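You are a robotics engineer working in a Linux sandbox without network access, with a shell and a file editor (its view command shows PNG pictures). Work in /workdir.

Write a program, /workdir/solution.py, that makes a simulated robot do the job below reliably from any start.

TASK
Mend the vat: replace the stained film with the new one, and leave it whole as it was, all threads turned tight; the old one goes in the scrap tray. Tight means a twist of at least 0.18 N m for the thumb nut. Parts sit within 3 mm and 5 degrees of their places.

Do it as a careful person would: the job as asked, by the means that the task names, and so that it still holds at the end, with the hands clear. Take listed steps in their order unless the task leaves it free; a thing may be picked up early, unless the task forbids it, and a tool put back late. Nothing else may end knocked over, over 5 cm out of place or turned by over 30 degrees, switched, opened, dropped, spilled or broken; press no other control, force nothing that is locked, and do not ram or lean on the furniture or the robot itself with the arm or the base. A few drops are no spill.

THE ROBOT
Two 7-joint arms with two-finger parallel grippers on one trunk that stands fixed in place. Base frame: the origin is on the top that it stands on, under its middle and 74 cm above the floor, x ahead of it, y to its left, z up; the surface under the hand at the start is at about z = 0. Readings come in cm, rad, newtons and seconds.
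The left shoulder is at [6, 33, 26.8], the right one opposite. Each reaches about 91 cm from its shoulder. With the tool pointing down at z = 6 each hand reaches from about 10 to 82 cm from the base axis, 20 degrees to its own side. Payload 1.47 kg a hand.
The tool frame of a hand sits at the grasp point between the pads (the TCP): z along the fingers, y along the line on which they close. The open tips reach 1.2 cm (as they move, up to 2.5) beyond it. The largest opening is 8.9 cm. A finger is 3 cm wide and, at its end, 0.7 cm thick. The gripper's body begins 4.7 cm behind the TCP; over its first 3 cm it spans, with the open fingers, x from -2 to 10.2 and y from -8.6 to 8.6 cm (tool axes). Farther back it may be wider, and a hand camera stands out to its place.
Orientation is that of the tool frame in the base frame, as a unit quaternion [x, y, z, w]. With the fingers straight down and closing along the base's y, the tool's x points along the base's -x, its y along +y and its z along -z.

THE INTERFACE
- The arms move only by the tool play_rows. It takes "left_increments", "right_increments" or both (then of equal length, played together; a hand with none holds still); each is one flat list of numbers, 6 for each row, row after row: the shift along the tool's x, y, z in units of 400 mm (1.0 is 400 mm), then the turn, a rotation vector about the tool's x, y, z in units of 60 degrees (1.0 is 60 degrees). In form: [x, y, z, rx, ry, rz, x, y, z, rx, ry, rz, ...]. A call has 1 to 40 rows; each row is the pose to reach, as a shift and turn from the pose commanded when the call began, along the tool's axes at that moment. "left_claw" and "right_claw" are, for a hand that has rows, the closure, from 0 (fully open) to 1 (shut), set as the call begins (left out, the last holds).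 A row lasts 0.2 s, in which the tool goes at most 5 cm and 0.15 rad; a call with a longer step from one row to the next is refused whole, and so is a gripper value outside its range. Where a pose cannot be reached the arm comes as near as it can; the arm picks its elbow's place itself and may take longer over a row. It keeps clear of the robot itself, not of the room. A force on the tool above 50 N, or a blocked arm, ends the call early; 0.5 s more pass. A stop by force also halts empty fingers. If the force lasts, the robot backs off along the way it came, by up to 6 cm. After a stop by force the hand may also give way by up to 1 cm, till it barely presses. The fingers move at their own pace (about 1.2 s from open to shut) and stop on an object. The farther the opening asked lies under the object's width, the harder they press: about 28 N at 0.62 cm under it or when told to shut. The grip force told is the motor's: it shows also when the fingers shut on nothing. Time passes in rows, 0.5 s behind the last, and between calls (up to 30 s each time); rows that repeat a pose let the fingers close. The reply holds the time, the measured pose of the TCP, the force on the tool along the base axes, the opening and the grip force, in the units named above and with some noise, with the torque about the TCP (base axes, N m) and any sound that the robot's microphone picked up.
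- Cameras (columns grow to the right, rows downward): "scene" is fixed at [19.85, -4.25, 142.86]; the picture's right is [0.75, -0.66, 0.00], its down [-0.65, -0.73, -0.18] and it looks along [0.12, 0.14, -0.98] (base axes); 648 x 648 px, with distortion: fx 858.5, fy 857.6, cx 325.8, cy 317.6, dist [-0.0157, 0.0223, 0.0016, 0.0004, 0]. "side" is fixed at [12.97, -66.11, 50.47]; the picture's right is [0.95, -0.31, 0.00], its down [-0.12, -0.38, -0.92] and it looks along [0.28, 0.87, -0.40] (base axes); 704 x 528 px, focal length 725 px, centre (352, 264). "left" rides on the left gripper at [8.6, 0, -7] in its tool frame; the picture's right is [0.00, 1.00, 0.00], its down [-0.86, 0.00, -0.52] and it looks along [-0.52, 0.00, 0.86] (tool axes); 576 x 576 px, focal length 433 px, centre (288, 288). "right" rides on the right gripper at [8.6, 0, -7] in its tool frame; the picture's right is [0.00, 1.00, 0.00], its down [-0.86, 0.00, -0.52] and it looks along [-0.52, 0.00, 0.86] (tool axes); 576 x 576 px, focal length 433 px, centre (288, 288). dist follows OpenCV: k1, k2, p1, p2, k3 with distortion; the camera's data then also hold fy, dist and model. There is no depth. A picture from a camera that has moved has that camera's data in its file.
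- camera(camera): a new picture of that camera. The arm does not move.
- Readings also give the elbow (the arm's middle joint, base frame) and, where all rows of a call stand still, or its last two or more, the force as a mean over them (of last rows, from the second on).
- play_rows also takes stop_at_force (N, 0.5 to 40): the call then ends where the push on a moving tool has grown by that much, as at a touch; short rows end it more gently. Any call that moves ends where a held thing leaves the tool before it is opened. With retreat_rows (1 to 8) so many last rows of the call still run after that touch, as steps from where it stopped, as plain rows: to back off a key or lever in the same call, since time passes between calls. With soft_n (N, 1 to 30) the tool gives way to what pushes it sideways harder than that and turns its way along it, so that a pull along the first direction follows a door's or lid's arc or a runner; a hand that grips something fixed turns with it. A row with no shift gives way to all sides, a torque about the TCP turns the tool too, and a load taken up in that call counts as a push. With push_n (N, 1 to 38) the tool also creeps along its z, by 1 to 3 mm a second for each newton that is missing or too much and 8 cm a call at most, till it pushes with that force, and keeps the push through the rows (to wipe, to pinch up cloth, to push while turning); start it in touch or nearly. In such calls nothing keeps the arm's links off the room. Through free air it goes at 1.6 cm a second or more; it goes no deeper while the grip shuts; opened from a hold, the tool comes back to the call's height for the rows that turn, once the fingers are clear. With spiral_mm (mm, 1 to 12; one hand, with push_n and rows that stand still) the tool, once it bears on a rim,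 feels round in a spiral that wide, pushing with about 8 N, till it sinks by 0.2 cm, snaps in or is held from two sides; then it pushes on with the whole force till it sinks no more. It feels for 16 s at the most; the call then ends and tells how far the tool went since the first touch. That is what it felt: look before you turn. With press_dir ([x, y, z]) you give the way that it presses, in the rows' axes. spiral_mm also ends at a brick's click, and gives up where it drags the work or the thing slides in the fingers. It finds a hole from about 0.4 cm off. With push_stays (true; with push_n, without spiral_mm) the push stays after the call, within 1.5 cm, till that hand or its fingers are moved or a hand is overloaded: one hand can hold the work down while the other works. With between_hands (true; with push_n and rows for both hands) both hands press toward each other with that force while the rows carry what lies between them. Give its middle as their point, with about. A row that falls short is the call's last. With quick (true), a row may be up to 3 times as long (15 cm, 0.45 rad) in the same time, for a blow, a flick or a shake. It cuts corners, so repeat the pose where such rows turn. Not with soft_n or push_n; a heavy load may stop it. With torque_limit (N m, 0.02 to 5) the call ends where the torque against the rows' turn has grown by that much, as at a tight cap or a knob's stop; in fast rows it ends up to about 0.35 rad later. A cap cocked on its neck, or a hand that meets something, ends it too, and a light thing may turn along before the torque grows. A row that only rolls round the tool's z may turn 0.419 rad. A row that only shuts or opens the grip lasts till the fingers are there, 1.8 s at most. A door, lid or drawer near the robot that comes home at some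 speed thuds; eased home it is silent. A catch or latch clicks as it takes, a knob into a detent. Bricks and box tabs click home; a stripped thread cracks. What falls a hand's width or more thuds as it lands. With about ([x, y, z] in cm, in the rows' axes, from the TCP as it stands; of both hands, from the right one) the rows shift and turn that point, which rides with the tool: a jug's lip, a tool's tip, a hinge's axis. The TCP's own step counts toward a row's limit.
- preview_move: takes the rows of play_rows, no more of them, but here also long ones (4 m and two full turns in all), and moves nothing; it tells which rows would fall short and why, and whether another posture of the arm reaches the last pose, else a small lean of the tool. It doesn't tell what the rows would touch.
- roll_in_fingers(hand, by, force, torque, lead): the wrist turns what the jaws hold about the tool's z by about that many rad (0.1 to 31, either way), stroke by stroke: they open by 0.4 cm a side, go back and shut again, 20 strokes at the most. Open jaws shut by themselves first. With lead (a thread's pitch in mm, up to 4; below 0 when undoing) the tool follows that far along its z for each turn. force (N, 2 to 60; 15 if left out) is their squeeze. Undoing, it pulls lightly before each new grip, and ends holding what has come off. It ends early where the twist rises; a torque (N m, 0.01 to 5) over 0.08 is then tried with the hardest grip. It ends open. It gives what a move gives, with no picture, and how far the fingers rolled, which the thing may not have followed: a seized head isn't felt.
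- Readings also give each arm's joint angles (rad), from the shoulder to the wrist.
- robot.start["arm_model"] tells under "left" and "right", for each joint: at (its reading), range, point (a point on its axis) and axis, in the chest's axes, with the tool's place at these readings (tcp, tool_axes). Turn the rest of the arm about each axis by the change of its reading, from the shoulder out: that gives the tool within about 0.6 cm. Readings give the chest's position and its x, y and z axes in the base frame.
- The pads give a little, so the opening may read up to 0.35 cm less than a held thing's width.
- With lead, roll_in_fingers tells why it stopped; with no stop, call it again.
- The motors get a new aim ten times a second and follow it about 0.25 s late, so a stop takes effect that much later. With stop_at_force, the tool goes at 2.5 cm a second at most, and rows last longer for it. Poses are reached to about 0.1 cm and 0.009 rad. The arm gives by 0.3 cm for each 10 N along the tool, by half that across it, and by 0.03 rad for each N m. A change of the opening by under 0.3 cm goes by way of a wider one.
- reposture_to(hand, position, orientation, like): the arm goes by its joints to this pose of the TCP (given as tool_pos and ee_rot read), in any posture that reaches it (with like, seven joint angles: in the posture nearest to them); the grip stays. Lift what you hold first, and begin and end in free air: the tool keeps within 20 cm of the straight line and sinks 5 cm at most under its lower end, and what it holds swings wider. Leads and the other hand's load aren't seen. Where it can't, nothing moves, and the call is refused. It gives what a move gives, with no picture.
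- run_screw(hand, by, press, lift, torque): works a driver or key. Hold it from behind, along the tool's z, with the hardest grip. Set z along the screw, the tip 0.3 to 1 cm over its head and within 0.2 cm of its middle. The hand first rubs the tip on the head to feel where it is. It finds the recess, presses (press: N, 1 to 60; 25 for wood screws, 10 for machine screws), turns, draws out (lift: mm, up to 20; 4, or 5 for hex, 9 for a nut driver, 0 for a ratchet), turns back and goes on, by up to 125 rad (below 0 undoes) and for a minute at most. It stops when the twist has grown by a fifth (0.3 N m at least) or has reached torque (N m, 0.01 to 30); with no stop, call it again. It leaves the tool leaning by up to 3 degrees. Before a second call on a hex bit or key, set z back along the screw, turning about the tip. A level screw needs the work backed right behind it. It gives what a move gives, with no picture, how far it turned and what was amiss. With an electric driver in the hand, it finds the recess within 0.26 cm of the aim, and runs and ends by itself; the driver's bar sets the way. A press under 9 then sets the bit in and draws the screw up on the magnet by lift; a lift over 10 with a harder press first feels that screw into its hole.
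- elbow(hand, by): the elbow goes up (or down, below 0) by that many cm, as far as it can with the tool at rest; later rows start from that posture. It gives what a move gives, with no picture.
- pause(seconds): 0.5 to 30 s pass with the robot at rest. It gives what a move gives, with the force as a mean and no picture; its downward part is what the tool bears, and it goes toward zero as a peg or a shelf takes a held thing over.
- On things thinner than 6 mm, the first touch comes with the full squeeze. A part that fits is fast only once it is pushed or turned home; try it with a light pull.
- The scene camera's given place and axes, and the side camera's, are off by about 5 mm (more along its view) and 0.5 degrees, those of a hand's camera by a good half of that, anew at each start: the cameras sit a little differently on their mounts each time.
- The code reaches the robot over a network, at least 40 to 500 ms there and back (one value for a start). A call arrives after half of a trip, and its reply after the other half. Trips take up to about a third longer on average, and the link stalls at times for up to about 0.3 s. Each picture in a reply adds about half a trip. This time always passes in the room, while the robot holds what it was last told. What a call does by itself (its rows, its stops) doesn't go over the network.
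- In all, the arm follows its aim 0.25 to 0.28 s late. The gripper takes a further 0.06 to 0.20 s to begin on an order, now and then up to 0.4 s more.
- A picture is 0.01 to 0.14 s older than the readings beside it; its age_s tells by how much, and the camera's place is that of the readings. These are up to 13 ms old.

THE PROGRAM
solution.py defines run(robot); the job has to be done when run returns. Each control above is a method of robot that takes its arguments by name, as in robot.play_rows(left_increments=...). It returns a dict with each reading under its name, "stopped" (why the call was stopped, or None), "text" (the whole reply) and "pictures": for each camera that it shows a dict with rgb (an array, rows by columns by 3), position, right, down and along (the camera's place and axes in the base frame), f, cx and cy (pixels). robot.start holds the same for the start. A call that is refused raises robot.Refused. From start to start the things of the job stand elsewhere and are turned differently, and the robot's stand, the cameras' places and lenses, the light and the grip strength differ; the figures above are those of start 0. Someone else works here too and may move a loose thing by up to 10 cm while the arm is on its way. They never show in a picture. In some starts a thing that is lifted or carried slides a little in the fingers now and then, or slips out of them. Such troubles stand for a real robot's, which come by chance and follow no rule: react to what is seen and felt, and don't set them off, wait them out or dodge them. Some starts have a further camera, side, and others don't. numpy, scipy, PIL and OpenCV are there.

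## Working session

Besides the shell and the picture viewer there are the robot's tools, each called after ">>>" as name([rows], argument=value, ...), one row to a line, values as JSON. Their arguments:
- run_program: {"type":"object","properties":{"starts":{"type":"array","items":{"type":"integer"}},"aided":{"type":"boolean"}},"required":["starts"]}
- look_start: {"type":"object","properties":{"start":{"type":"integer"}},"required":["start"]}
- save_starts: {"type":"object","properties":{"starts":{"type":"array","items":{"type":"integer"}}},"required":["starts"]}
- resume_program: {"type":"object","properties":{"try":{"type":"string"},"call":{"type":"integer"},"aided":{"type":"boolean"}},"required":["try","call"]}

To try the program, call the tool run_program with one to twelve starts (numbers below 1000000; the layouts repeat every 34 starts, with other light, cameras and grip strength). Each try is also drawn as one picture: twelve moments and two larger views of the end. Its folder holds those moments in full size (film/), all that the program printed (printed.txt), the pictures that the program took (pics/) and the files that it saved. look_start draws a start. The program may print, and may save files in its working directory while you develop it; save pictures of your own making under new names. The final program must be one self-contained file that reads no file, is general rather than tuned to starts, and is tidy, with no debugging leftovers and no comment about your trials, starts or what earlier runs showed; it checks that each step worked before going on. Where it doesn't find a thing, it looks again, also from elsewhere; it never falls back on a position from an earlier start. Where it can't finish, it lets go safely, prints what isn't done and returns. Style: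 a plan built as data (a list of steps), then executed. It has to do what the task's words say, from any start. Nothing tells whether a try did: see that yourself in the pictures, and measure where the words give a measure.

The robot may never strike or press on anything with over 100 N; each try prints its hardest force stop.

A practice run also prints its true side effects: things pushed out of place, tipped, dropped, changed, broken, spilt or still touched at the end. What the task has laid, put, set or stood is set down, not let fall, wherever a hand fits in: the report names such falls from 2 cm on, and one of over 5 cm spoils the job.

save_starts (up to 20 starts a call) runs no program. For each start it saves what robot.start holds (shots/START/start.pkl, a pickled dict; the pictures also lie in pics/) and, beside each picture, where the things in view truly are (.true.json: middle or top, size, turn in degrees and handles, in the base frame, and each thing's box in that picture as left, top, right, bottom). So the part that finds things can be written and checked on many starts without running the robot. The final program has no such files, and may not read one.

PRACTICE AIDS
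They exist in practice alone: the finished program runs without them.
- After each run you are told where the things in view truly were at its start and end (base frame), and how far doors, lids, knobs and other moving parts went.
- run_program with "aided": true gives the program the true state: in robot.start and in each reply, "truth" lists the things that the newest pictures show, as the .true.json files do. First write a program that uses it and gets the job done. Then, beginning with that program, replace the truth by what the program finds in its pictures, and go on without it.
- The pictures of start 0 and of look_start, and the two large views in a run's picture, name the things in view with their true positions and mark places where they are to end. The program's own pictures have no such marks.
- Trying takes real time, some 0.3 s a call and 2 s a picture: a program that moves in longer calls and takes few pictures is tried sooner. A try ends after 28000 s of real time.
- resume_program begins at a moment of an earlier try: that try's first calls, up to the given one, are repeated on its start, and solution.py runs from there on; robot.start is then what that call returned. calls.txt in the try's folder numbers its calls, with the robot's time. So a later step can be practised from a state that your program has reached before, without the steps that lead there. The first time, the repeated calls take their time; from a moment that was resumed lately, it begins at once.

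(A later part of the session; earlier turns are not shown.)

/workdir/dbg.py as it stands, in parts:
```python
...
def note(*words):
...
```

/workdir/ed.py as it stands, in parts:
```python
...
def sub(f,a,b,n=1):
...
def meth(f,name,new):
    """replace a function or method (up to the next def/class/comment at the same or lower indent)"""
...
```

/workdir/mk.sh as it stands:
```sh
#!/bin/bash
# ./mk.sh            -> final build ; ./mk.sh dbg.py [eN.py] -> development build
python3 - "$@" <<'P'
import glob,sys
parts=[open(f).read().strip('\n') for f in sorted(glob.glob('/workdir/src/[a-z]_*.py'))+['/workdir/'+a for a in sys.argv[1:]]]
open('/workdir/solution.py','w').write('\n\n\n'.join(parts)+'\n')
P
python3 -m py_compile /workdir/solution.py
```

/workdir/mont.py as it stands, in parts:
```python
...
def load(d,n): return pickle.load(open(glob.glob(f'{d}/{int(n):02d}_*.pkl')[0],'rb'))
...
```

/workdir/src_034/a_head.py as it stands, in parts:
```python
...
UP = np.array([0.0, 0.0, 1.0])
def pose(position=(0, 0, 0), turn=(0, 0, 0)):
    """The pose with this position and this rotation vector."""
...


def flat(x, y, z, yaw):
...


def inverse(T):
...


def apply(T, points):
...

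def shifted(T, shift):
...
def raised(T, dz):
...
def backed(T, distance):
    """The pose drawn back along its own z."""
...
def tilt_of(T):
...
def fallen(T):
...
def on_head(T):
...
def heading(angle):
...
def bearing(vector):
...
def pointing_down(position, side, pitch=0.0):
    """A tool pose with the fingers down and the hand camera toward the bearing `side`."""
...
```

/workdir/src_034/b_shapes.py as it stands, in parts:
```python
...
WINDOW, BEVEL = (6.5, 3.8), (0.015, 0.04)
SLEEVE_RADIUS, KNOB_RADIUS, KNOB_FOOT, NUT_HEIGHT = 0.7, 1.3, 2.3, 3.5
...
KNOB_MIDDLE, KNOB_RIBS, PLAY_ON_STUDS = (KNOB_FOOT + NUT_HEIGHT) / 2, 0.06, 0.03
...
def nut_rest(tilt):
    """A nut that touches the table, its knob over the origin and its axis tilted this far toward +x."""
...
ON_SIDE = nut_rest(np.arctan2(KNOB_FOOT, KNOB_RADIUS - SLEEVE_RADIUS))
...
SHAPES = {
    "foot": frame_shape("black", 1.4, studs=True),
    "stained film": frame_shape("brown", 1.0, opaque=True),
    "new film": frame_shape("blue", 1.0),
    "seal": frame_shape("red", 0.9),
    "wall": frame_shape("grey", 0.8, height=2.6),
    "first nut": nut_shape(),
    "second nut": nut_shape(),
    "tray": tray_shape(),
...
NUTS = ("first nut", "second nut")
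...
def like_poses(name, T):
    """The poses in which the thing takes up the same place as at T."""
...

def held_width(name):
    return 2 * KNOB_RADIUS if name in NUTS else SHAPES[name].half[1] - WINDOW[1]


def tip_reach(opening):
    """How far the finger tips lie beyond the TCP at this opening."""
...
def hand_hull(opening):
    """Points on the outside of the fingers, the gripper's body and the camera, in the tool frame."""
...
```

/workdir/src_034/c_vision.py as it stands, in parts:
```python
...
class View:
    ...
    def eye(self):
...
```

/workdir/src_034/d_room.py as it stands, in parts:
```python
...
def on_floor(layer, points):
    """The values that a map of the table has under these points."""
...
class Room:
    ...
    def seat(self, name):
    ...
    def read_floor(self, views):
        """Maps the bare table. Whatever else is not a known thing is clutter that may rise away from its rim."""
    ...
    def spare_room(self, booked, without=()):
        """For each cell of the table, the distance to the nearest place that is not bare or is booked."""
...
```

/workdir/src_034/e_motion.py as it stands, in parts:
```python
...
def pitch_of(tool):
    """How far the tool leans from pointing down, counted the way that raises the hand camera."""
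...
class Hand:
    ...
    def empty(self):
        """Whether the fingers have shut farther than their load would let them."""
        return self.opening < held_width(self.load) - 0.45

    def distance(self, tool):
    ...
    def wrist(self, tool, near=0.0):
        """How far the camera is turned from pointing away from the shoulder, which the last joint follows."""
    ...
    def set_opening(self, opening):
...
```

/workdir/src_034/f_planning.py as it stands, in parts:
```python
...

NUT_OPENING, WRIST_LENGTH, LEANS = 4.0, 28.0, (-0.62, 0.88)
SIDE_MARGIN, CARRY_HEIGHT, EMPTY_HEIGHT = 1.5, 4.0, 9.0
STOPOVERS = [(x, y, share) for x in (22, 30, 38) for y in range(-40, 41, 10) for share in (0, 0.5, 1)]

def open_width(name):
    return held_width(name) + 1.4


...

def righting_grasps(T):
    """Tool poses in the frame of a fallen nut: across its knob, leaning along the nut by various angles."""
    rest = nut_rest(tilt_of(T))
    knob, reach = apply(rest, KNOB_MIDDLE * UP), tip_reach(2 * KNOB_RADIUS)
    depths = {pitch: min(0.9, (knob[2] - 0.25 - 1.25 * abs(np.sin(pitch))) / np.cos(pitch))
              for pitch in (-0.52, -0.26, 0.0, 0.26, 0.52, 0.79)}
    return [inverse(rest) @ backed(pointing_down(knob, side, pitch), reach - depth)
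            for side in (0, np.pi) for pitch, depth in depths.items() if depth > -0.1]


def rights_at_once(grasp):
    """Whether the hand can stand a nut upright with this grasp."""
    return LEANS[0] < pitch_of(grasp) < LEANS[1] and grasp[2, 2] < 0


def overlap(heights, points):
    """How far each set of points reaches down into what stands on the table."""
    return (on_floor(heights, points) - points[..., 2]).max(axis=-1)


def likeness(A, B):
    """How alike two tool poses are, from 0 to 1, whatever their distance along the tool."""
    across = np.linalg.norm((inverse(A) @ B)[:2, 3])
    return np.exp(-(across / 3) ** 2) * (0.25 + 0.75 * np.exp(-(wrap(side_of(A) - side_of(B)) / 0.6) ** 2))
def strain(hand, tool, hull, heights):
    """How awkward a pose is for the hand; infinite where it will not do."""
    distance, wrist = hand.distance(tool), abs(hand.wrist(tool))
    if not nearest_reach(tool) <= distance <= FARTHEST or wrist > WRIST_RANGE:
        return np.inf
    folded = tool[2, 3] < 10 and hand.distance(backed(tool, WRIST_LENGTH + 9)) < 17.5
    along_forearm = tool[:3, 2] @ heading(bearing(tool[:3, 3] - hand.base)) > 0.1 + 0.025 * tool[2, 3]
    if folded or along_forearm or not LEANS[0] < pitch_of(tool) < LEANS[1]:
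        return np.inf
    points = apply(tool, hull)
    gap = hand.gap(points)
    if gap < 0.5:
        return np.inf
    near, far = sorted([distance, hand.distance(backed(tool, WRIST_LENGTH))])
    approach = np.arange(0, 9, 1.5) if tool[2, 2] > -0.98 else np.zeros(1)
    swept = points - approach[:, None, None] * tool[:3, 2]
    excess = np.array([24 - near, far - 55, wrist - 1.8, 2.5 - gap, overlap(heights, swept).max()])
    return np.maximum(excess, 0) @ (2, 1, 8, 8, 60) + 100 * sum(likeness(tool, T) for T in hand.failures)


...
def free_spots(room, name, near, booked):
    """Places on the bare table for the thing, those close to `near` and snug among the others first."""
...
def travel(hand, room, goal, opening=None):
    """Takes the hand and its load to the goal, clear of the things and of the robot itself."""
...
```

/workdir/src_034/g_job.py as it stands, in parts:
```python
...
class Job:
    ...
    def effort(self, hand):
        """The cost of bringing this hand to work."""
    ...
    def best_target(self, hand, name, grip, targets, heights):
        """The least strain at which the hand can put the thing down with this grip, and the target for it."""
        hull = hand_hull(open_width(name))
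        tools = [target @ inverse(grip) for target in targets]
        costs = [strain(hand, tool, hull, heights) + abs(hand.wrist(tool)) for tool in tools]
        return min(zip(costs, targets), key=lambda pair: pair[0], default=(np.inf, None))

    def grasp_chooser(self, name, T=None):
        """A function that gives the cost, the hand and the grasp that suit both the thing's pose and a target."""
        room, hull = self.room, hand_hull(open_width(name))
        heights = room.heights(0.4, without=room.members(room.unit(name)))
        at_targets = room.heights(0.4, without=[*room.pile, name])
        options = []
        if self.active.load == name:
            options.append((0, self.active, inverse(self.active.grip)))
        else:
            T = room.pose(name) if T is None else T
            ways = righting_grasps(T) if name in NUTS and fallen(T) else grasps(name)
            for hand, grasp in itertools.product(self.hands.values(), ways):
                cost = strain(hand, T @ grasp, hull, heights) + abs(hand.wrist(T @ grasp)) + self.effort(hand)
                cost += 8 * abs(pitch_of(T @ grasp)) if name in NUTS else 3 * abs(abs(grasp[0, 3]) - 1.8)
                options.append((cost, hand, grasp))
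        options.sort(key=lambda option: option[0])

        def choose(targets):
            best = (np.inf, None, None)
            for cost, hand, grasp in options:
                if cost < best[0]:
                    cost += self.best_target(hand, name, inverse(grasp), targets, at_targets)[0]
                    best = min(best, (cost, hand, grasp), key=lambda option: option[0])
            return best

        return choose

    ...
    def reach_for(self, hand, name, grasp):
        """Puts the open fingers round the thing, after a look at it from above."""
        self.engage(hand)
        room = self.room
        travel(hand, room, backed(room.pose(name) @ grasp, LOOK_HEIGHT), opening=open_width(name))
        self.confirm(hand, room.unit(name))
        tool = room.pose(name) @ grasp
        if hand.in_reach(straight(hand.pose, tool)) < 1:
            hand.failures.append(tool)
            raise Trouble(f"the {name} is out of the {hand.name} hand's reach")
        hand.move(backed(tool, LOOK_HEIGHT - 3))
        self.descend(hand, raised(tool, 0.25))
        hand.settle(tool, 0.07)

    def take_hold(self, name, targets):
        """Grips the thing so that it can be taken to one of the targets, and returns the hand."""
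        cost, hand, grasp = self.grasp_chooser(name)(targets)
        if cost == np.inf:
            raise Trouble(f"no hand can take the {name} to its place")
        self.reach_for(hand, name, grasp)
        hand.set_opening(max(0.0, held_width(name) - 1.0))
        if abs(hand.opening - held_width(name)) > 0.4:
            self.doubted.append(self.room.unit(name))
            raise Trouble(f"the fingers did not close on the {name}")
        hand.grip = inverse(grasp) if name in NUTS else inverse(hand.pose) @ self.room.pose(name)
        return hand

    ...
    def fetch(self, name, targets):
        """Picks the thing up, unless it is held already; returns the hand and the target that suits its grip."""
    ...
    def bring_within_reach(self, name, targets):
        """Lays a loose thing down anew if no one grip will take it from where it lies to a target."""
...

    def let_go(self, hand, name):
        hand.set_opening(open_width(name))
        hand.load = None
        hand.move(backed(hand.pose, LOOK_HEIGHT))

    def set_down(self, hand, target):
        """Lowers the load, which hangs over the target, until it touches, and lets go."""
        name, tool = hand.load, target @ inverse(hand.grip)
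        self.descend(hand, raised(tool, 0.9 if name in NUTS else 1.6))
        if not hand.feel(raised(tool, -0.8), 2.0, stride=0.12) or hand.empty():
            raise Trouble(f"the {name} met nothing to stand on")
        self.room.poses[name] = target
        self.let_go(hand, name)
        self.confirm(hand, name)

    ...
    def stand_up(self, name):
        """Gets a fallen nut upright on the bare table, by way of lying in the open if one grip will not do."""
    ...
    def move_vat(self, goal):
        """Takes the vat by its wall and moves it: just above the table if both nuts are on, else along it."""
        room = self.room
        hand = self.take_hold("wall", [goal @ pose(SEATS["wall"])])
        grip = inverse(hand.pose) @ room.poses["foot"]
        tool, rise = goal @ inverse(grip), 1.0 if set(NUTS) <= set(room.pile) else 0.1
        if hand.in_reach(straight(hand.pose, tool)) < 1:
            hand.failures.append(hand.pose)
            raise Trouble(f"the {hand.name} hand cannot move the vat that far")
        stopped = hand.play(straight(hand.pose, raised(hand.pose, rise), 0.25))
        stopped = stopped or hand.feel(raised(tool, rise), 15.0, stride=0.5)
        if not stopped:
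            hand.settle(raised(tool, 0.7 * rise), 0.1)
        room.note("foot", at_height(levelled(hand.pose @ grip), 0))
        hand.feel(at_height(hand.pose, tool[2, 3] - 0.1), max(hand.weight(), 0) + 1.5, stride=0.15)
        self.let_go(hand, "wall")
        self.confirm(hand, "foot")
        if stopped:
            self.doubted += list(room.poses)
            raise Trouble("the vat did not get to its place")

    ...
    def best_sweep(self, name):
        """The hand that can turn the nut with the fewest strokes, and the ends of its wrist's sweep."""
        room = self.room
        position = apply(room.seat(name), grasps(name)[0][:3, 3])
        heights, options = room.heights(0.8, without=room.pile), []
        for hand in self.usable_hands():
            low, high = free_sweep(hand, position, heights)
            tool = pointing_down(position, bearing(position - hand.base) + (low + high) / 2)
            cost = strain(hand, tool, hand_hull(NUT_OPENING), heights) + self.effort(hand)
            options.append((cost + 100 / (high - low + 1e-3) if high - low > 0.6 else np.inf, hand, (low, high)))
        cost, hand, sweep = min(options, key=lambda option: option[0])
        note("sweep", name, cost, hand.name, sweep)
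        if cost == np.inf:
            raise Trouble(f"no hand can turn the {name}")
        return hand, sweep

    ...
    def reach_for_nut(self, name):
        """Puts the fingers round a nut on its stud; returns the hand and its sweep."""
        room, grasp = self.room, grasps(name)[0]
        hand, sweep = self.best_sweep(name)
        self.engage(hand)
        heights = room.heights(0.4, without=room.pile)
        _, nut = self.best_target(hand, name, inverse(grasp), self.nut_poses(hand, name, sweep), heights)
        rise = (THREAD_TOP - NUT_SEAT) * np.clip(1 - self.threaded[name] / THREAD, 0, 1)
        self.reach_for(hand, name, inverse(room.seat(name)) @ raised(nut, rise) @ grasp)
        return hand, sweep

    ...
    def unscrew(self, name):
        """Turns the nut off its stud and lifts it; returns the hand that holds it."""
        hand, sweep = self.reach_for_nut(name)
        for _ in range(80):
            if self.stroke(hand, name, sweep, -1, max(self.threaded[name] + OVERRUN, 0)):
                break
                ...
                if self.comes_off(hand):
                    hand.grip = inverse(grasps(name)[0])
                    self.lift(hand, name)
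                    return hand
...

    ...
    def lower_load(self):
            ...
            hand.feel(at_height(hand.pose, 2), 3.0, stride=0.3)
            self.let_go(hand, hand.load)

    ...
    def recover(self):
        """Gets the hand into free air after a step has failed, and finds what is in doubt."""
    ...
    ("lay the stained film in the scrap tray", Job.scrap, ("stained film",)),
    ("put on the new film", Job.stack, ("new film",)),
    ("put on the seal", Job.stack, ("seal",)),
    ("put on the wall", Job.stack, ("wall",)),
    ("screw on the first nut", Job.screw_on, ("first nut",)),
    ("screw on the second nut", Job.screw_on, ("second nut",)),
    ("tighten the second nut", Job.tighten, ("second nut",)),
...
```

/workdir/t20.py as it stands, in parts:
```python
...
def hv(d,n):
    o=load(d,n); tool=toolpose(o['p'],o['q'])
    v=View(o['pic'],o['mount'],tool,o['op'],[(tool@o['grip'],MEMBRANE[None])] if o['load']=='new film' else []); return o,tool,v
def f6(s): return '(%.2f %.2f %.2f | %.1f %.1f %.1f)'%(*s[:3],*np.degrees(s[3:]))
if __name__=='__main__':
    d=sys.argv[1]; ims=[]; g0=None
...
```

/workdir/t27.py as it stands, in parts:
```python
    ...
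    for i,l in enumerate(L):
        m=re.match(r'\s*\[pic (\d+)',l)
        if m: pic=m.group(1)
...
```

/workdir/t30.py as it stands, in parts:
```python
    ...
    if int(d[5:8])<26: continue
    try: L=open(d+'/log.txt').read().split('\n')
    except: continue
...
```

```bash
cd /workdir && cat > t31.py <<'E'
# Monte Carlo: can a shifted part still be taken to its seat?
from t20 import *
import random
class R:
    class Refused(Exception): pass
def offjob(d,step):
    n=int(d.split('start')[1])%34
    r=R(); r.start=pickle.load(open('shots/%d/start.pkl'%n,'rb')); j=Job(r)
    L=open(d+'/log.txt').read().split('\n')
    i=L.index('STEP '+step); pic=next(re.match(r'\s*\[pic (\d+)',l).group(1) for l in L[i:] if re.match(r'\s*\[pic (\d+)',l))
    first=load(d,5); j.room.poses=dict(first['poses']); j.room.read_floor([hv(d,k)[2] for k in (1,2,3,4)])
    o=load(d,pic); j.room.poses=dict(o['poses']); j.room.pile=list(o['pile']); j.active=j.hands[o['hand']]
    for h in j.hands.values(): h.mount=np.eye(4)
    return j
class Done(Exception): pass
def shift(j,name,rng,fall):
    room=j.room; T0=room.poses[name]; spare=room.spare_room({},without=[name]); h=j.hands['right']
    for _ in range(200):
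        a=rng.uniform(0,7); T=shifted(T0,rng.uniform(3,11 if fall else 10)*heading(a))
        T=T@flat(0,0,0,rng.uniform(0,7))@ON_SIDE if fall else T@flat(0,0,0,rng.uniform(-.1,.1))
        P=apply(T,SHAPES[name].hull)
        own=np.min([np.hypot(*(P[:,:2]-hh.base[:2]).T).min() for hh in j.hands.values()])
        if on_floor(spare,P).min()>0.4 and own>7 and np.hypot(*P[:,:2].T).min()>5.2: return T
if __name__=='__main__':
  rng=np.random.default_rng(0); kind=sys.argv[1]; stat=[]
  for d in sorted(glob.glob('runs/03[34]_start*')):
    for step,name in {'nut':[('screw on the first nut','first nut'),('screw on the second nut','second nut')],'frame':[('put on the new film','new film'),('put on the seal','seal'),('put on the wall','wall')]}[kind.replace('fallen','nut')]:
        try: j=offjob(d,step)
        except ValueError: continue
        if name not in j.room.poses: continue
        T0=j.room.poses[name]; out=[]
        for k in range(int(sys.argv[2])):
            j.room.poses[name]=T0; T=shift(j,name,rng,kind=='fallen')
            if T is None: continue
            j.room.poses[name]=T; res=[]
            def transfer(nm,targets): res.append(j.grasp_chooser(nm)(targets)[0]); raise Done
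            j.transfer=transfer
            targets=like_poses(name,j.room.seat(name))[:1 if name in('seal','wall') else 16]
            try:
                if kind=='fallen': j.stand_up(name)
                j.bring_within_reach(name,targets); c=j.grasp_chooser(name)(targets)[0]; tag=''
            except Done: c=res[0]; tag='v'
            except Trouble: c=np.inf; tag=''
            stat.append(c); out.append('%s%.0f'%(tag,c)+('@%.0f,%.0f'%tuple(T[:2,3]) if c>70 else ''))
        print(d[14:],name,'%.0f,%.0f'%tuple(T0[:2,3]),' '.join(out),flush=True)
  stat=np.array(stat); print(len(stat),'inf',np.mean(stat==np.inf),'>70',np.mean(stat>70))
E
export OMP_NUM_THREADS=1; (timeout 550 python3 t31.py fallen 4 > o1.txt 2>&1 & timeout 550 python3 t31.py frame 4 > o2.txt 2>&1; wait); cat o1.txt; grep "@\|inf" o2.txt; wc -l o2.txt
```

```text
135 first nut 17,14 v49 inf@13,17 inf@7,9 inf@13,19
135 second nut 25,-17 v21 v7 v6 v6
136 first nut 16,-12 v6 v7 v3 v6
136 second nut 22,-10 v7 v9 v7 v14
137 first nut 13,6 v59 v8 inf@12,2 inf@9,16
137 second nut 33,-5 v4 v26 v18 v27
138 first nut 37,1 v15 v2 v2 v9
138 second nut 43,-15 v7 v37 v1 v1
139 first nut 17,7 v114@19,10 v49 v98@14,13 v132@16,6
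139 second nut 11,9 v1 v140@18,9 v112@19,6 v17
140 first nut 33,-0 v29 v12 v7 v2
140 second nut 30,-20 v32 v0 v7 v7
141 first nut 43,0 v141@44,-5 v0 v3 v27
141 second nut 41,-7 v22 v1 v25 v7
142 first nut 16,13 v144@18,14 inf@19,17 v12 inf@18,23
142 second nut 35,-7 v6 v7 v6 v7
143 first nut 17,7 v89@17,19 inf@14,4 v14 v1
143 second nut 27,-23 v29 inf@19,-30 v7 v6
144 first nut 31,-12 v119@39,-14 v21 v2 v8
144 second nut 26,-19 v22 v12 v1 v14
145 first nut 38,10 v22 v7 v4 v8
145 second nut 31,-34 v7 v2 v6 v50
146 first nut 41,1 v37 v2 v7 v20
146 second nut 14,-7 v15 inf@7,-8 v35 v1
147 first nut 36,1 v136@30,3 v2 v23 v6
147 second nut 37,-5 v42 v2 v20 v4
148 first nut 13,5 v1 v2 v263@16,2 v12
148 second nut 35,-2 v16 v12 v38 v7
149 first nut 10,10 v34 v20 inf@6,18 v10
149 second nut 34,-24 v17 v16 v8 v6
150 first nut 42,-5 v22 v2 v6 v2
150 second nut 39,-27 v1 v4 v6 v9
151 first nut 25,11 v30 v7 v23 v8
151 second nut 31,-15 v18 v22 v7 v11
152 first nut 40,5 v7 v7 v101@50,7 v1
152 second nut 35,-21 v8 v31 v154@46,-19 v8
153 first nut 16,6 inf@8,0 v17 v10 v4
154 first nut 18,-1 v22 v15 v2 v21
154 second nut 48,-23 v35 v21 v212@48,-30 v36
155 first nut 32,-4 v160@28,-7 v23 v22 v24
155 second nut 43,-32 v1 v7 v7 v225@51,-33
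156 first nut 24,1 v19 v11 v139@29,4 v9
156 second nut 36,-31 v6 v6 v3 v8
157 first nut 30,-6 v2 v24 v2 v21
157 second nut 19,1 v6 v5 v2 v6
158 first nut 12,10 v7 inf@10,17 v11 v6
158 second nut 29,-24 v2 v6 v6 v15
188 inf 0.06914893617021277 >70 0.1595744680851064
138 seal 13,10 v21 51 inf@10,15 v17
142 seal 28,35 v28 82@24,41 153@33,33 151@25,33
145 seal 13,12 154@17,16 7 21 20
151 wall 14,13 1 4 inf@9,15 inf@8,16
152 seal 14,11 20 18 inf@9,16 20
288 inf 0.013888888888888888 >70 0.027777777777777776
73 o2.txt
```

```bash
cd /workdir && grep -n "held_width\|open_width\|grasps(" src/*.py && cat > p39.py <<'E'
from ed import *
meth('b','held_width','''
def bar_width(name):
    return SHAPES[name].half[1] - WINDOW[1]


def held_width(name, grasp):
    """How far apart the fingers are when the tool has this pose in the frame of the thing that they hold."""
    if name not in NUTS:
        return bar_width(name)
    return NUT_HEIGHT if abs(grasp[2, 1]) > 0.7 else 2 * KNOB_RADIUS
''')
sub('e','held_width(self.load) - 0.45','held_width(self.load, inverse(self.grip)) - 0.45')
meth('f','open_width','''
def open_width(name, grasp):
    return held_width(name, grasp) + FINGER_ROOM
''')
sub('f','NUT_OPENING, WRIST_LENGTH, LEANS = 4.0, 28.0, (-0.62, 0.88)\n','''FINGER_ROOM, WRIST_LENGTH, LEANS = 1.4, 28.0, (-0.62, 0.88)
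NUT_OPENING = 2 * KNOB_RADIUS + FINGER_ROOM
NUT_GRASP = pointing_down((KNOB_FOOT - 0.1 + tip_reach(2 * KNOB_RADIUS)) * UP, 0)
''')
meth('f','grasps','''
def frame_grasps(name, offsets):
    """Tool poses in a frame's own axes: on a long bar, this far toward the ear that the camera sees."""
    width = bar_width(name)
    z = max(SHAPES[name].top - 2.2, 0.27 if "film" in name else 0.2) + tip_reach(width)
    return [T @ pointing_down((x, side * (WINDOW[1] + width / 2), z), 0)
            for T in like_poses(name, np.eye(4)) for x in offsets for side in (1, -1)]
''')
meth('f','righting_grasps','''
def righting_grasps(T):
    """Tool poses in the frame of a fallen nut, at various leans: across its knob, or from end to end if it lies."""
    rest, found = nut_rest(tilt_of(T)), []
    holds = [(KNOB_MIDDLE, 2 * KNOB_RADIUS, 0), (NUT_HEIGHT / 2, NUT_HEIGHT, np.pi / 2)]
    for z, width, side in holds[:1 if on_head(T) else 2]:
        centre = apply(rest, z * UP)
        for turn, pitch in itertools.product((0, np.pi), (-0.52, -0.26, 0.0, 0.26, 0.52, 0.79)):
            depth = min(0.9, (centre[2] - 0.25 - 1.25 * abs(np.sin(pitch))) / np.cos(pitch))
            if depth > -0.1:
                found.append(inverse(rest) @ backed(pointing_down(centre, side + turn, pitch), tip_reach(width) - depth))
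    return found


def grasps(name, T, loose):
    """The tool poses in the thing's frame that it may be taken by at pose T, each with a cost for its risk."""
    if name in NUTS:
        ways = righting_grasps(T) if fallen(T) else [like @ NUT_GRASP for like in like_poses(name, np.eye(4))]
        return [(grasp, 8 * abs(pitch_of(T @ grasp)) + 20 * abs(grasp[2, 1])) for grasp in ways]
    usual, spare = ((1.8, 3.2, 4.4), (0.0,)) if name == "new film" else ((1.8, 0.0), (3.2, 4.4))
    return [(grasp, risk + 3 * abs(abs(grasp[0, 3]) - 1.8))
            for offsets, risk in ((usual, 0), (spare * loose, 40)) for grasp in frame_grasps(name, offsets)]
''')
sub('f','and grasp[2, 2] < 0\n','and grasp[2, 2] < -0.6\n')
sub('f','''    if folded or along_forearm or not''','''    if folded or along_forearm or abs(tool[2, 1]) > 0.85 or not''')
sub('g','''        hull = hand_hull(open_width(name))
        tools =''','''        hull = hand_hull(open_width(name, inverse(grip)))
        tools =''')
sub('g','room, hull = self.room, hand_hull(open_width(name))','room = self.room')
sub('g','''            ways = righting_grasps(T) if name in NUTS and fallen(T) else grasps(name)
            for hand, grasp in itertools.product(self.hands.values(), ways):
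                cost = strain(hand, T @ grasp, hull, heights) + abs(hand.wrist(T @ grasp)) + self.effort(hand)
                cost += 8 * abs(pitch_of(T @ grasp)) if name in NUTS else 3 * abs(abs(grasp[0, 3]) - 1.8)
                options.append((cost, hand, grasp))
''','''            for hand, (grasp, risk) in itertools.product(self.hands.values(), grasps(name, T, name in room.poses)):
                tool, hull = T @ grasp, hand_hull(open_width(name, grasp))
                cost = strain(hand, tool, hull, heights) + abs(hand.wrist(tool)) + self.effort(hand)
                options.append((cost + risk, hand, grasp))
''')
sub('g','opening=open_width(name))','opening=open_width(name, grasp))')
sub('g','''        hand.set_opening(max(0.0, held_width(name) - 1.0))
        if abs(hand.opening - held_width(name)) > 0.4:
''','''        width = held_width(name, grasp)
        hand.set_opening(max(0.0, width - 1.0))
        if abs(hand.opening - width) > 0.4:
''')
sub('g','''    def let_go(self, hand, name):
        hand.set_opening(open_width(name))
''','''    def let_go(self, hand):
        hand.set_opening(hand.opening + FINGER_ROOM)
''')
sub('g','self.let_go(hand, name)','self.let_go(hand)',0)
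sub('g','self.let_go(hand, "wall")','self.let_go(hand)')
sub('g','self.let_go(hand, hand.load)','self.let_go(hand)')
sub('g','apply(room.seat(name), grasps(name)[0][:3, 3])','apply(room.seat(name), NUT_GRASP[:3, 3])')
sub('g','''        room, grasp = self.room, grasps(name)[0]
''','''        room = self.room
''')
sub('g','self.best_target(hand, name, inverse(grasp), self.nut_poses','self.best_target(hand, name, inverse(NUT_GRASP), self.nut_poses')
sub('g','raised(nut, rise) @ grasp)','raised(nut, rise) @ NUT_GRASP)')
sub('g','inverse(grasps(name)[0])','inverse(NUT_GRASP)')
E
python3 p39.py && grep -n "held_width\|open_width\|grasps(\|let_go" src/*.py | wc -l; export OMP_NUM_THREADS=1; (timeout 550 python3 t31.py fallen 4 > o1.txt 2>&1 & timeout 550 python3 t31.py frame 4 > o2.txt 2>&1; wait); grep "@\|inf\|Error" o1.txt; grep "@\|inf\|Error" o2.txt; wc -l o2.txt
```

```text
src/b_shapes.py:187:def held_width(name):
src/e_motion.py:106:        return self.opening < held_width(self.load) - 0.45
src/f_planning.py:8:def open_width(name):
src/f_planning.py:9:    return held_width(name) + 1.4
src/f_planning.py:17:def grasps(name):
src/f_planning.py:19:    width = held_width(name)
src/f_planning.py:30:def righting_grasps(T):
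src/g_job.py:238:        hull = hand_hull(open_width(name))
src/g_job.py:245:        room, hull = self.room, hand_hull(open_width(name))
src/g_job.py:253:            ways = righting_grasps(T) if name in NUTS and fallen(T) else grasps(name)
src/g_job.py:312:        travel(hand, room, backed(room.pose(name) @ grasp, LOOK_HEIGHT), opening=open_width(name))
src/g_job.py:328:        hand.set_opening(max(0.0, held_width(name) - 1.0))
src/g_job.py:329:        if abs(hand.opening - held_width(name)) > 0.4:
src/g_job.py:386:        hand.set_opening(open_width(name))
src/g_job.py:416:        steep = [grasp for grasp in righting_grasps(ON_SIDE) if rights_at_once(grasp)]
src/g_job.py:539:        position = apply(room.seat(name), grasps(name)[0][:3, 3])
src/g_job.py:560:        room, grasp = self.room, grasps(name)[0]
src/g_job.py:610:                    hand.grip = inverse(grasps(name)[0])
22
135 first nut 17,14 v49 v30 v213@7,9 inf@13,19
137 first nut 13,6 v21 v8 inf@12,2 v39
139 second nut 11,9 v1 v89@18,9 v31 v17
142 first nut 16,13 v144@18,14 v24 v12 v38
143 first nut 17,7 v89@17,19 v20 v14 v1
147 first nut 36,1 v92@30,3 v2 v23 v6
149 first nut 10,10 v34 v20 inf@6,18 v10
153 first nut 16,6 inf@8,0 v17 v10 v4
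155 second nut 43,-32 v1 v7 v7 v225@51,-33
156 first nut 24,1 v19 v11 v89@29,4 v9
158 first nut 12,10 v7 inf@10,17 v11 v6
188 inf 0.026595744680851064 >70 0.06382978723404255
140 wall 28,32 12 11 14 71@36,34
142 seal 28,35 v28 82@24,41 153@33,33 151@25,33
288 inf 0.0 >70 0.013888888888888888
73 o2.txt
```

```bash
cd /workdir && grep -l "stand_up" e*.py; for f in $(grep -l "stand_up" e[0-9]*.py | tail -2); do echo "## $f"; cat $f; done
```

```text
e14.py
## e14.py
# nuts off, dropped, stood up, on, tightened
def drop(job, name, where, z, pitch):
    h, _ = job.fetch(name, like_poses(name, where))
    tool = pointing_down((*where[:2, 3], z + 4.8), bearing(where[:3, 3] - h.base) + 1.0, pitch)
    travel(h, job.room, tool)
    h.set_opening(4.5); h.set_opening(1.0)
    job.recover()
def drops(job, name, k):
    rng = np.random.default_rng(k + int(job.home[0, 3] * 100))
    spots = [s for s in itertools.islice(free_spots(job.room, name, job.room.poses['foot'][:3, 3] + (5, 0, 0), {}), 16) if job.active.distance(s) > 25]
    where = spots[rng.integers(len(spots))]
    if job.active.load is None and not fallen(job.room.pose(name)) and k not in _DONE:
        _DONE.append(k)
        drop(job, name, where, 4.0, rng.uniform(0.1, 0.6))
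def unt(job):
    job.active.untangle()
_DONE = []
PLAN = PLAN[:1] + [('unt', unt, ())] + PLAN[1:4] + [s for k in range(4) for s in (('drop', drops, (NUTS[k % 2], k)), ('stand', Job.stand_up, (NUTS[k % 2],)))] + PLAN[11:15]
```

```bash
cd /workdir && cat > e16.py <<'E'
# one nut off, dropped, taken from end to end, stood up, screwed on
def drop(job, name, where, z, pitch):
    h, _ = job.fetch(name, like_poses(name, where))
    tool = pointing_down((*where[:2, 3], z + 4.8), bearing(where[:3, 3] - h.base) + 1.0, pitch)
    travel(h, job.room, tool)
    h.set_opening(4.5); h.set_opening(1.0)
    job.recover()
def drops(job, name, k):
    rng = np.random.default_rng(k + int(job.home[0, 3] * 100))
    spots = [s for s in itertools.islice(free_spots(job.room, name, job.room.poses['foot'][:3, 3] + (5, 0, 0), {}), 16) if job.active.distance(s) > 25]
    where = spots[rng.integers(len(spots))]
    if job.active.load is None and not fallen(job.room.pose(name)) and k not in _DONE:
        _DONE.append(k)
        drop(job, name, where, 4.0, rng.uniform(0.1, 0.6))
    _FORCE[0] = k
_FORCE = [None]
_grasps = grasps
def grasps(name, T, loose):
    g = _grasps(name, T, loose)
    if name in NUTS and _FORCE[0] is not None and fallen(T) and not on_head(T):
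        want = (0.0, 0.26, -0.26, 0.52)[_FORCE[0]]
        return [(a, 60 * abs(pitch_of(T @ a) - want)) for a, c in g if abs(a[2, 1]) > 0.7]
    return g
_sd = Job.set_down
def _set_down(self, hand, target):
    if abs(hand.grip[1, 2]) > 0.7: _FORCE[0] = None; note('END-TO-END')
    _sd(self, hand, target)
Job.set_down = _set_down
_DONE = []
PLAN = PLAN[:3] + [s for k in range(4) for s in (('drop', drops, (NUTS[0], k)), ('stand', Job.stand_up, (NUTS[0],)))] + [PLAN[11], PLAN[14]]
E
./mk.sh dbg.py e16.py
```

```text
(no output)
```

>>> run_program(starts=[141,150,153,157])

```text
start 141: the program ran to its end; ended at 1259 s after 754 calls; force stops 0; side effects: none; picture: runs/035_start141/film.png
truly, at the start (base frame, cm): vat foot middle [31.8, 1.9, 2.5], turned -110.0 degrees; new film middle [21.8, -18.9, 0.5], turned -14.0 degrees; seal frame middle [31.8, 1.9, 2.2], turned -110.0 degrees; vat wall middle [31.8, 1.9, 4.0], turned -110.0 degrees; thumb nut middle [34.9, 10.4, 5.3], turned -110.0 degrees; thumb nut middle [28.8, -6.5, 5.3], turned -110.0 degrees; stained film middle [31.8, 1.9, 1.4], turned -110.0 degrees; scrap tray top [34.6, 24.5, 0.4], turned 0.0 degrees; vat leaflet middle [58.8, -8.5, 13.3], turned -86.0 degrees; scrap tray middle [34.6, 24.5, 1.3], turned 0.0 degrees
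truly, at the end (base frame, cm): vat foot middle [31.8, 1.9, 2.5], turned -109.0 degrees; new film middle [21.8, -18.9, 0.5], turned -14.0 degrees; seal frame middle [31.8, 1.9, 2.3], turned -109.0 degrees; vat wall middle [31.8, 1.9, 4.0], turned -109.0 degrees; thumb nut middle [30.9, -34.1, 1.8], turned 5.0 degrees; thumb nut middle [28.8, -6.6, 5.3], turned -109.0 degrees; stained film middle [31.8, 1.9, 1.4], turned -109.0 degrees; scrap tray top [34.6, 24.5, 0.4], turned 0.0 degrees; crane post middle [25.6, -59.5, 2.2], turned -101.0 degrees; bollard middle [25.6, -52.5, 1.0], turned -102.0 degrees; towing post middle [25.6, -45.5, 1.4], turned -86.0 degrees; smoke stack middle [33.1, -52.5, 2.0], turned -81.0 degrees; battery pack middle [18.8, 62.0, 1.1], turned -101.0 degrees; vent cap middle [28.3, 62.0, 1.3], turned -90.0 degrees; life raft middle [33.1, -45.5, 1.1], turned -92.0 degrees; crane jib middle [39.7, -52.7, 1.2], turned -92.0 degrees
stand: the first nut does not stay upright
stand: the first nut does not stay upright
stand: the first nut does not stay upright
stand: the first nut does not stay upright
stand: the first nut does not stay upright
stand: the first nut does not stay upright
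stand: the first nut does not stay upright
stand: the first nut does not stay upright
Not done: stand; drop; stand; drop; stand; screw on the first nut; tighten the first nut

start 150: the program ran to its end; ended at 641 s after 367 calls; force stops 0; side effects: none; picture: runs/035_start150/film.png
truly, at the start (base frame, cm): vat foot middle [31.1, -17.7, 2.5], turned -113.0 degrees; new film middle [25.7, -33.1, 0.5], turned -19.0 degrees; seal frame middle [31.1, -17.7, 2.2], turned -113.0 degrees; vat wall middle [31.1, -17.7, 4.0], turned -113.0 degrees; thumb nut middle [34.5, -9.4, 5.3], turned -113.0 degrees; thumb nut middle [27.6, -26.0, 5.3], turned -113.0 degrees; stained film middle [31.1, -17.7, 1.4], turned -113.0 degrees; scrap tray top [34.6, 9.5, 0.4], turned 0.0 degrees; vat leaflet middle [59.2, -24.5, 13.3], turned -99.0 degrees; radar scanner middle [39.4, -59.5, 0.8], turned -93.0 degrees; scrap tray middle [34.6, 9.5, 1.3], turned 0.0 degrees; deckhouse middle [47.1, -68.0, 1.7], turned -91.0 degrees
truly, at the end (base frame, cm): vat foot middle [31.0, -17.6, 2.5], turned -112.0 degrees; new film middle [25.7, -33.1, 0.5], turned -19.0 degrees; seal frame middle [31.0, -17.6, 2.2], turned -112.0 degrees; vat wall middle [31.0, -17.6, 4.0], turned -112.0 degrees; thumb nut middle [34.3, -9.3, 5.3], turned -112.0 degrees; thumb nut middle [27.6, -26.0, 5.3], turned -112.0 degrees; stained film middle [31.0, -17.6, 1.4], turned -112.0 degrees; scrap tray top [34.6, 9.5, 0.4], turned 0.0 degrees; scrap tray middle [34.6, 9.5, 1.3], turned 0.0 degrees; vat leaflet middle [59.2, -24.5, 13.3], turned -99.0 degrees; charcoal cartridge middle [36.8, 53.0, 2.9], turned -90.0 degrees; filter leaflet middle [56.7, 68.0, 13.3],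 turned -90.0 degrees
stand: the first nut has moved
stand: the first nut has moved
stand: the first nut has moved
The vat is mended.

start 153: the program ran to its end; ended at 661 s after 347 calls; force stops 0; side effects: none; picture: runs/035_start153/film.png
truly, at the start (base frame, cm): vat foot middle [21.6, -10.1, 2.5], turned -51.0 degrees; new film middle [39.1, -36.4, 0.5], turned -5.0 degrees; seal frame middle [21.6, -10.1, 2.2], turned -51.0 degrees; vat wall middle [21.6, -10.1, 4.0], turned -51.0 degrees; thumb nut middle [15.9, -3.1, 5.3], turned -51.0 degrees; thumb nut middle [27.3, -17.1, 5.3], turned -51.0 degrees; stained film middle [21.6, -10.1, 1.4], turned -51.0 degrees; scrap tray top [34.6, 14.5, 0.4], turned 0.0 degrees; vat leaflet middle [62.8, -22.7, 13.3], turned -92.0 degrees; scrap tray middle [34.6, 14.5, 1.3], turned 0.0 degrees; radar scanner middle [39.4, -54.5, 0.8], turned -93.0 degrees; life raft middle [33.1, -55.5, 1.1], turned -92.0 degrees
truly, at the end (base frame, cm): vat foot middle [21.7, -10.2, 2.5], turned -51.0 degrees; new film middle [39.1, -36.4, 0.5], turned -5.0 degrees; seal frame middle [21.7, -10.2, 2.2], turned -51.0 degrees; vat wall middle [21.7, -10.2, 4.0], turned -51.0 degrees; thumb nut middle [16.0, -3.2, 5.3], turned -176.0 degrees; thumb nut middle [27.4, -17.2, 5.3], turned -51.0 degrees; stained film middle [21.7, -10.2, 1.4], turned -51.0 degrees; scrap tray top [34.6, 14.5, 0.4], turned 0.0 degrees; battery pack middle [18.8, 52.0, 1.1], turned -101.0 degrees; vent cap middle [28.3, 52.0, 1.3], turned -90.0 degrees; scrap tray middle [34.6, 14.5, 1.3], turned 0.0 degrees; charcoal cartridge middle [36.8, 58.0, 2.9], turned -90.0 degrees; filter chassis middle [26.8, 73.0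, 1.1], turned -90.0 degrees
stand: the first nut has moved
The vat is mended.

start 157: the program ran to its end; ended at 804 s after 415 calls; force stops 0; side effects: none; picture: runs/035_start157/film.png
truly, at the start (base frame, cm): vat foot middle [33.2, 9.5, 2.5], turned -141.0 degrees; new film middle [22.7, -16.1, 0.5], turned -10.0 degrees; seal frame middle [33.2, 9.5, 2.2], turned -141.0 degrees; vat wall middle [33.2, 9.5, 4.0], turned -141.0 degrees; thumb nut middle [40.2, 15.2, 5.3], turned -141.0 degrees; thumb nut middle [26.2, 3.8, 5.3], turned -141.0 degrees; stained film middle [33.2, 9.5, 1.4], turned -141.0 degrees; scrap tray top [34.6, 34.5, 0.4], turned 0.0 degrees; vat leaflet middle [58.7, -0.7, 13.3], turned -84.0 degrees; scrap tray middle [34.6, 34.5, 1.3], turned 0.0 degrees; vent cap middle [28.3, 72.0, 1.3], turned -90.0 degrees; charcoal cartridge middle [36.8, 78.0, 2.9], turned -90.0 degrees
truly, at the end (base frame, cm): vat foot middle [32.9, 9.4, 2.5], turned -140.0 degrees; new film middle [22.7, -16.1, 0.5], turned -10.0 degrees; seal frame middle [32.9, 9.4, 2.2], turned -140.0 degrees; vat wall middle [32.9, 9.4, 4.0], turned -140.0 degrees; thumb nut middle [39.9, 15.2, 5.3], turned 99.0 degrees; thumb nut middle [26.0, 3.7, 5.3], turned -140.0 degrees; stained film middle [32.9, 9.4, 1.4], turned -140.0 degrees; scrap tray top [34.6, 34.6, 0.4], turned 0.0 degrees; scrap tray middle [34.6, 34.6, 1.3], turned 0.0 degrees; vat leaflet middle [58.7, -0.7, 13.3], turned -84.0 degrees; vent cap middle [28.3, 72.0, 1.3], turned -90.0 degrees; charcoal cartridge middle [36.8, 78.0, 2.9], turned -90.0 degrees
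drop: the right hand did not arrive: stopped in row 9 (right hand): the held thing left the tool; the commanded pose is now the measured one
stand: there is no clear way for the left hand
stand: the left hand met something on its way down
stand: the first nut has moved
drop: the right hand did not arrive: stopped in row 12 (right hand): the held thing left the tool; the commanded pose is now the measured one
The vat is mended.
```

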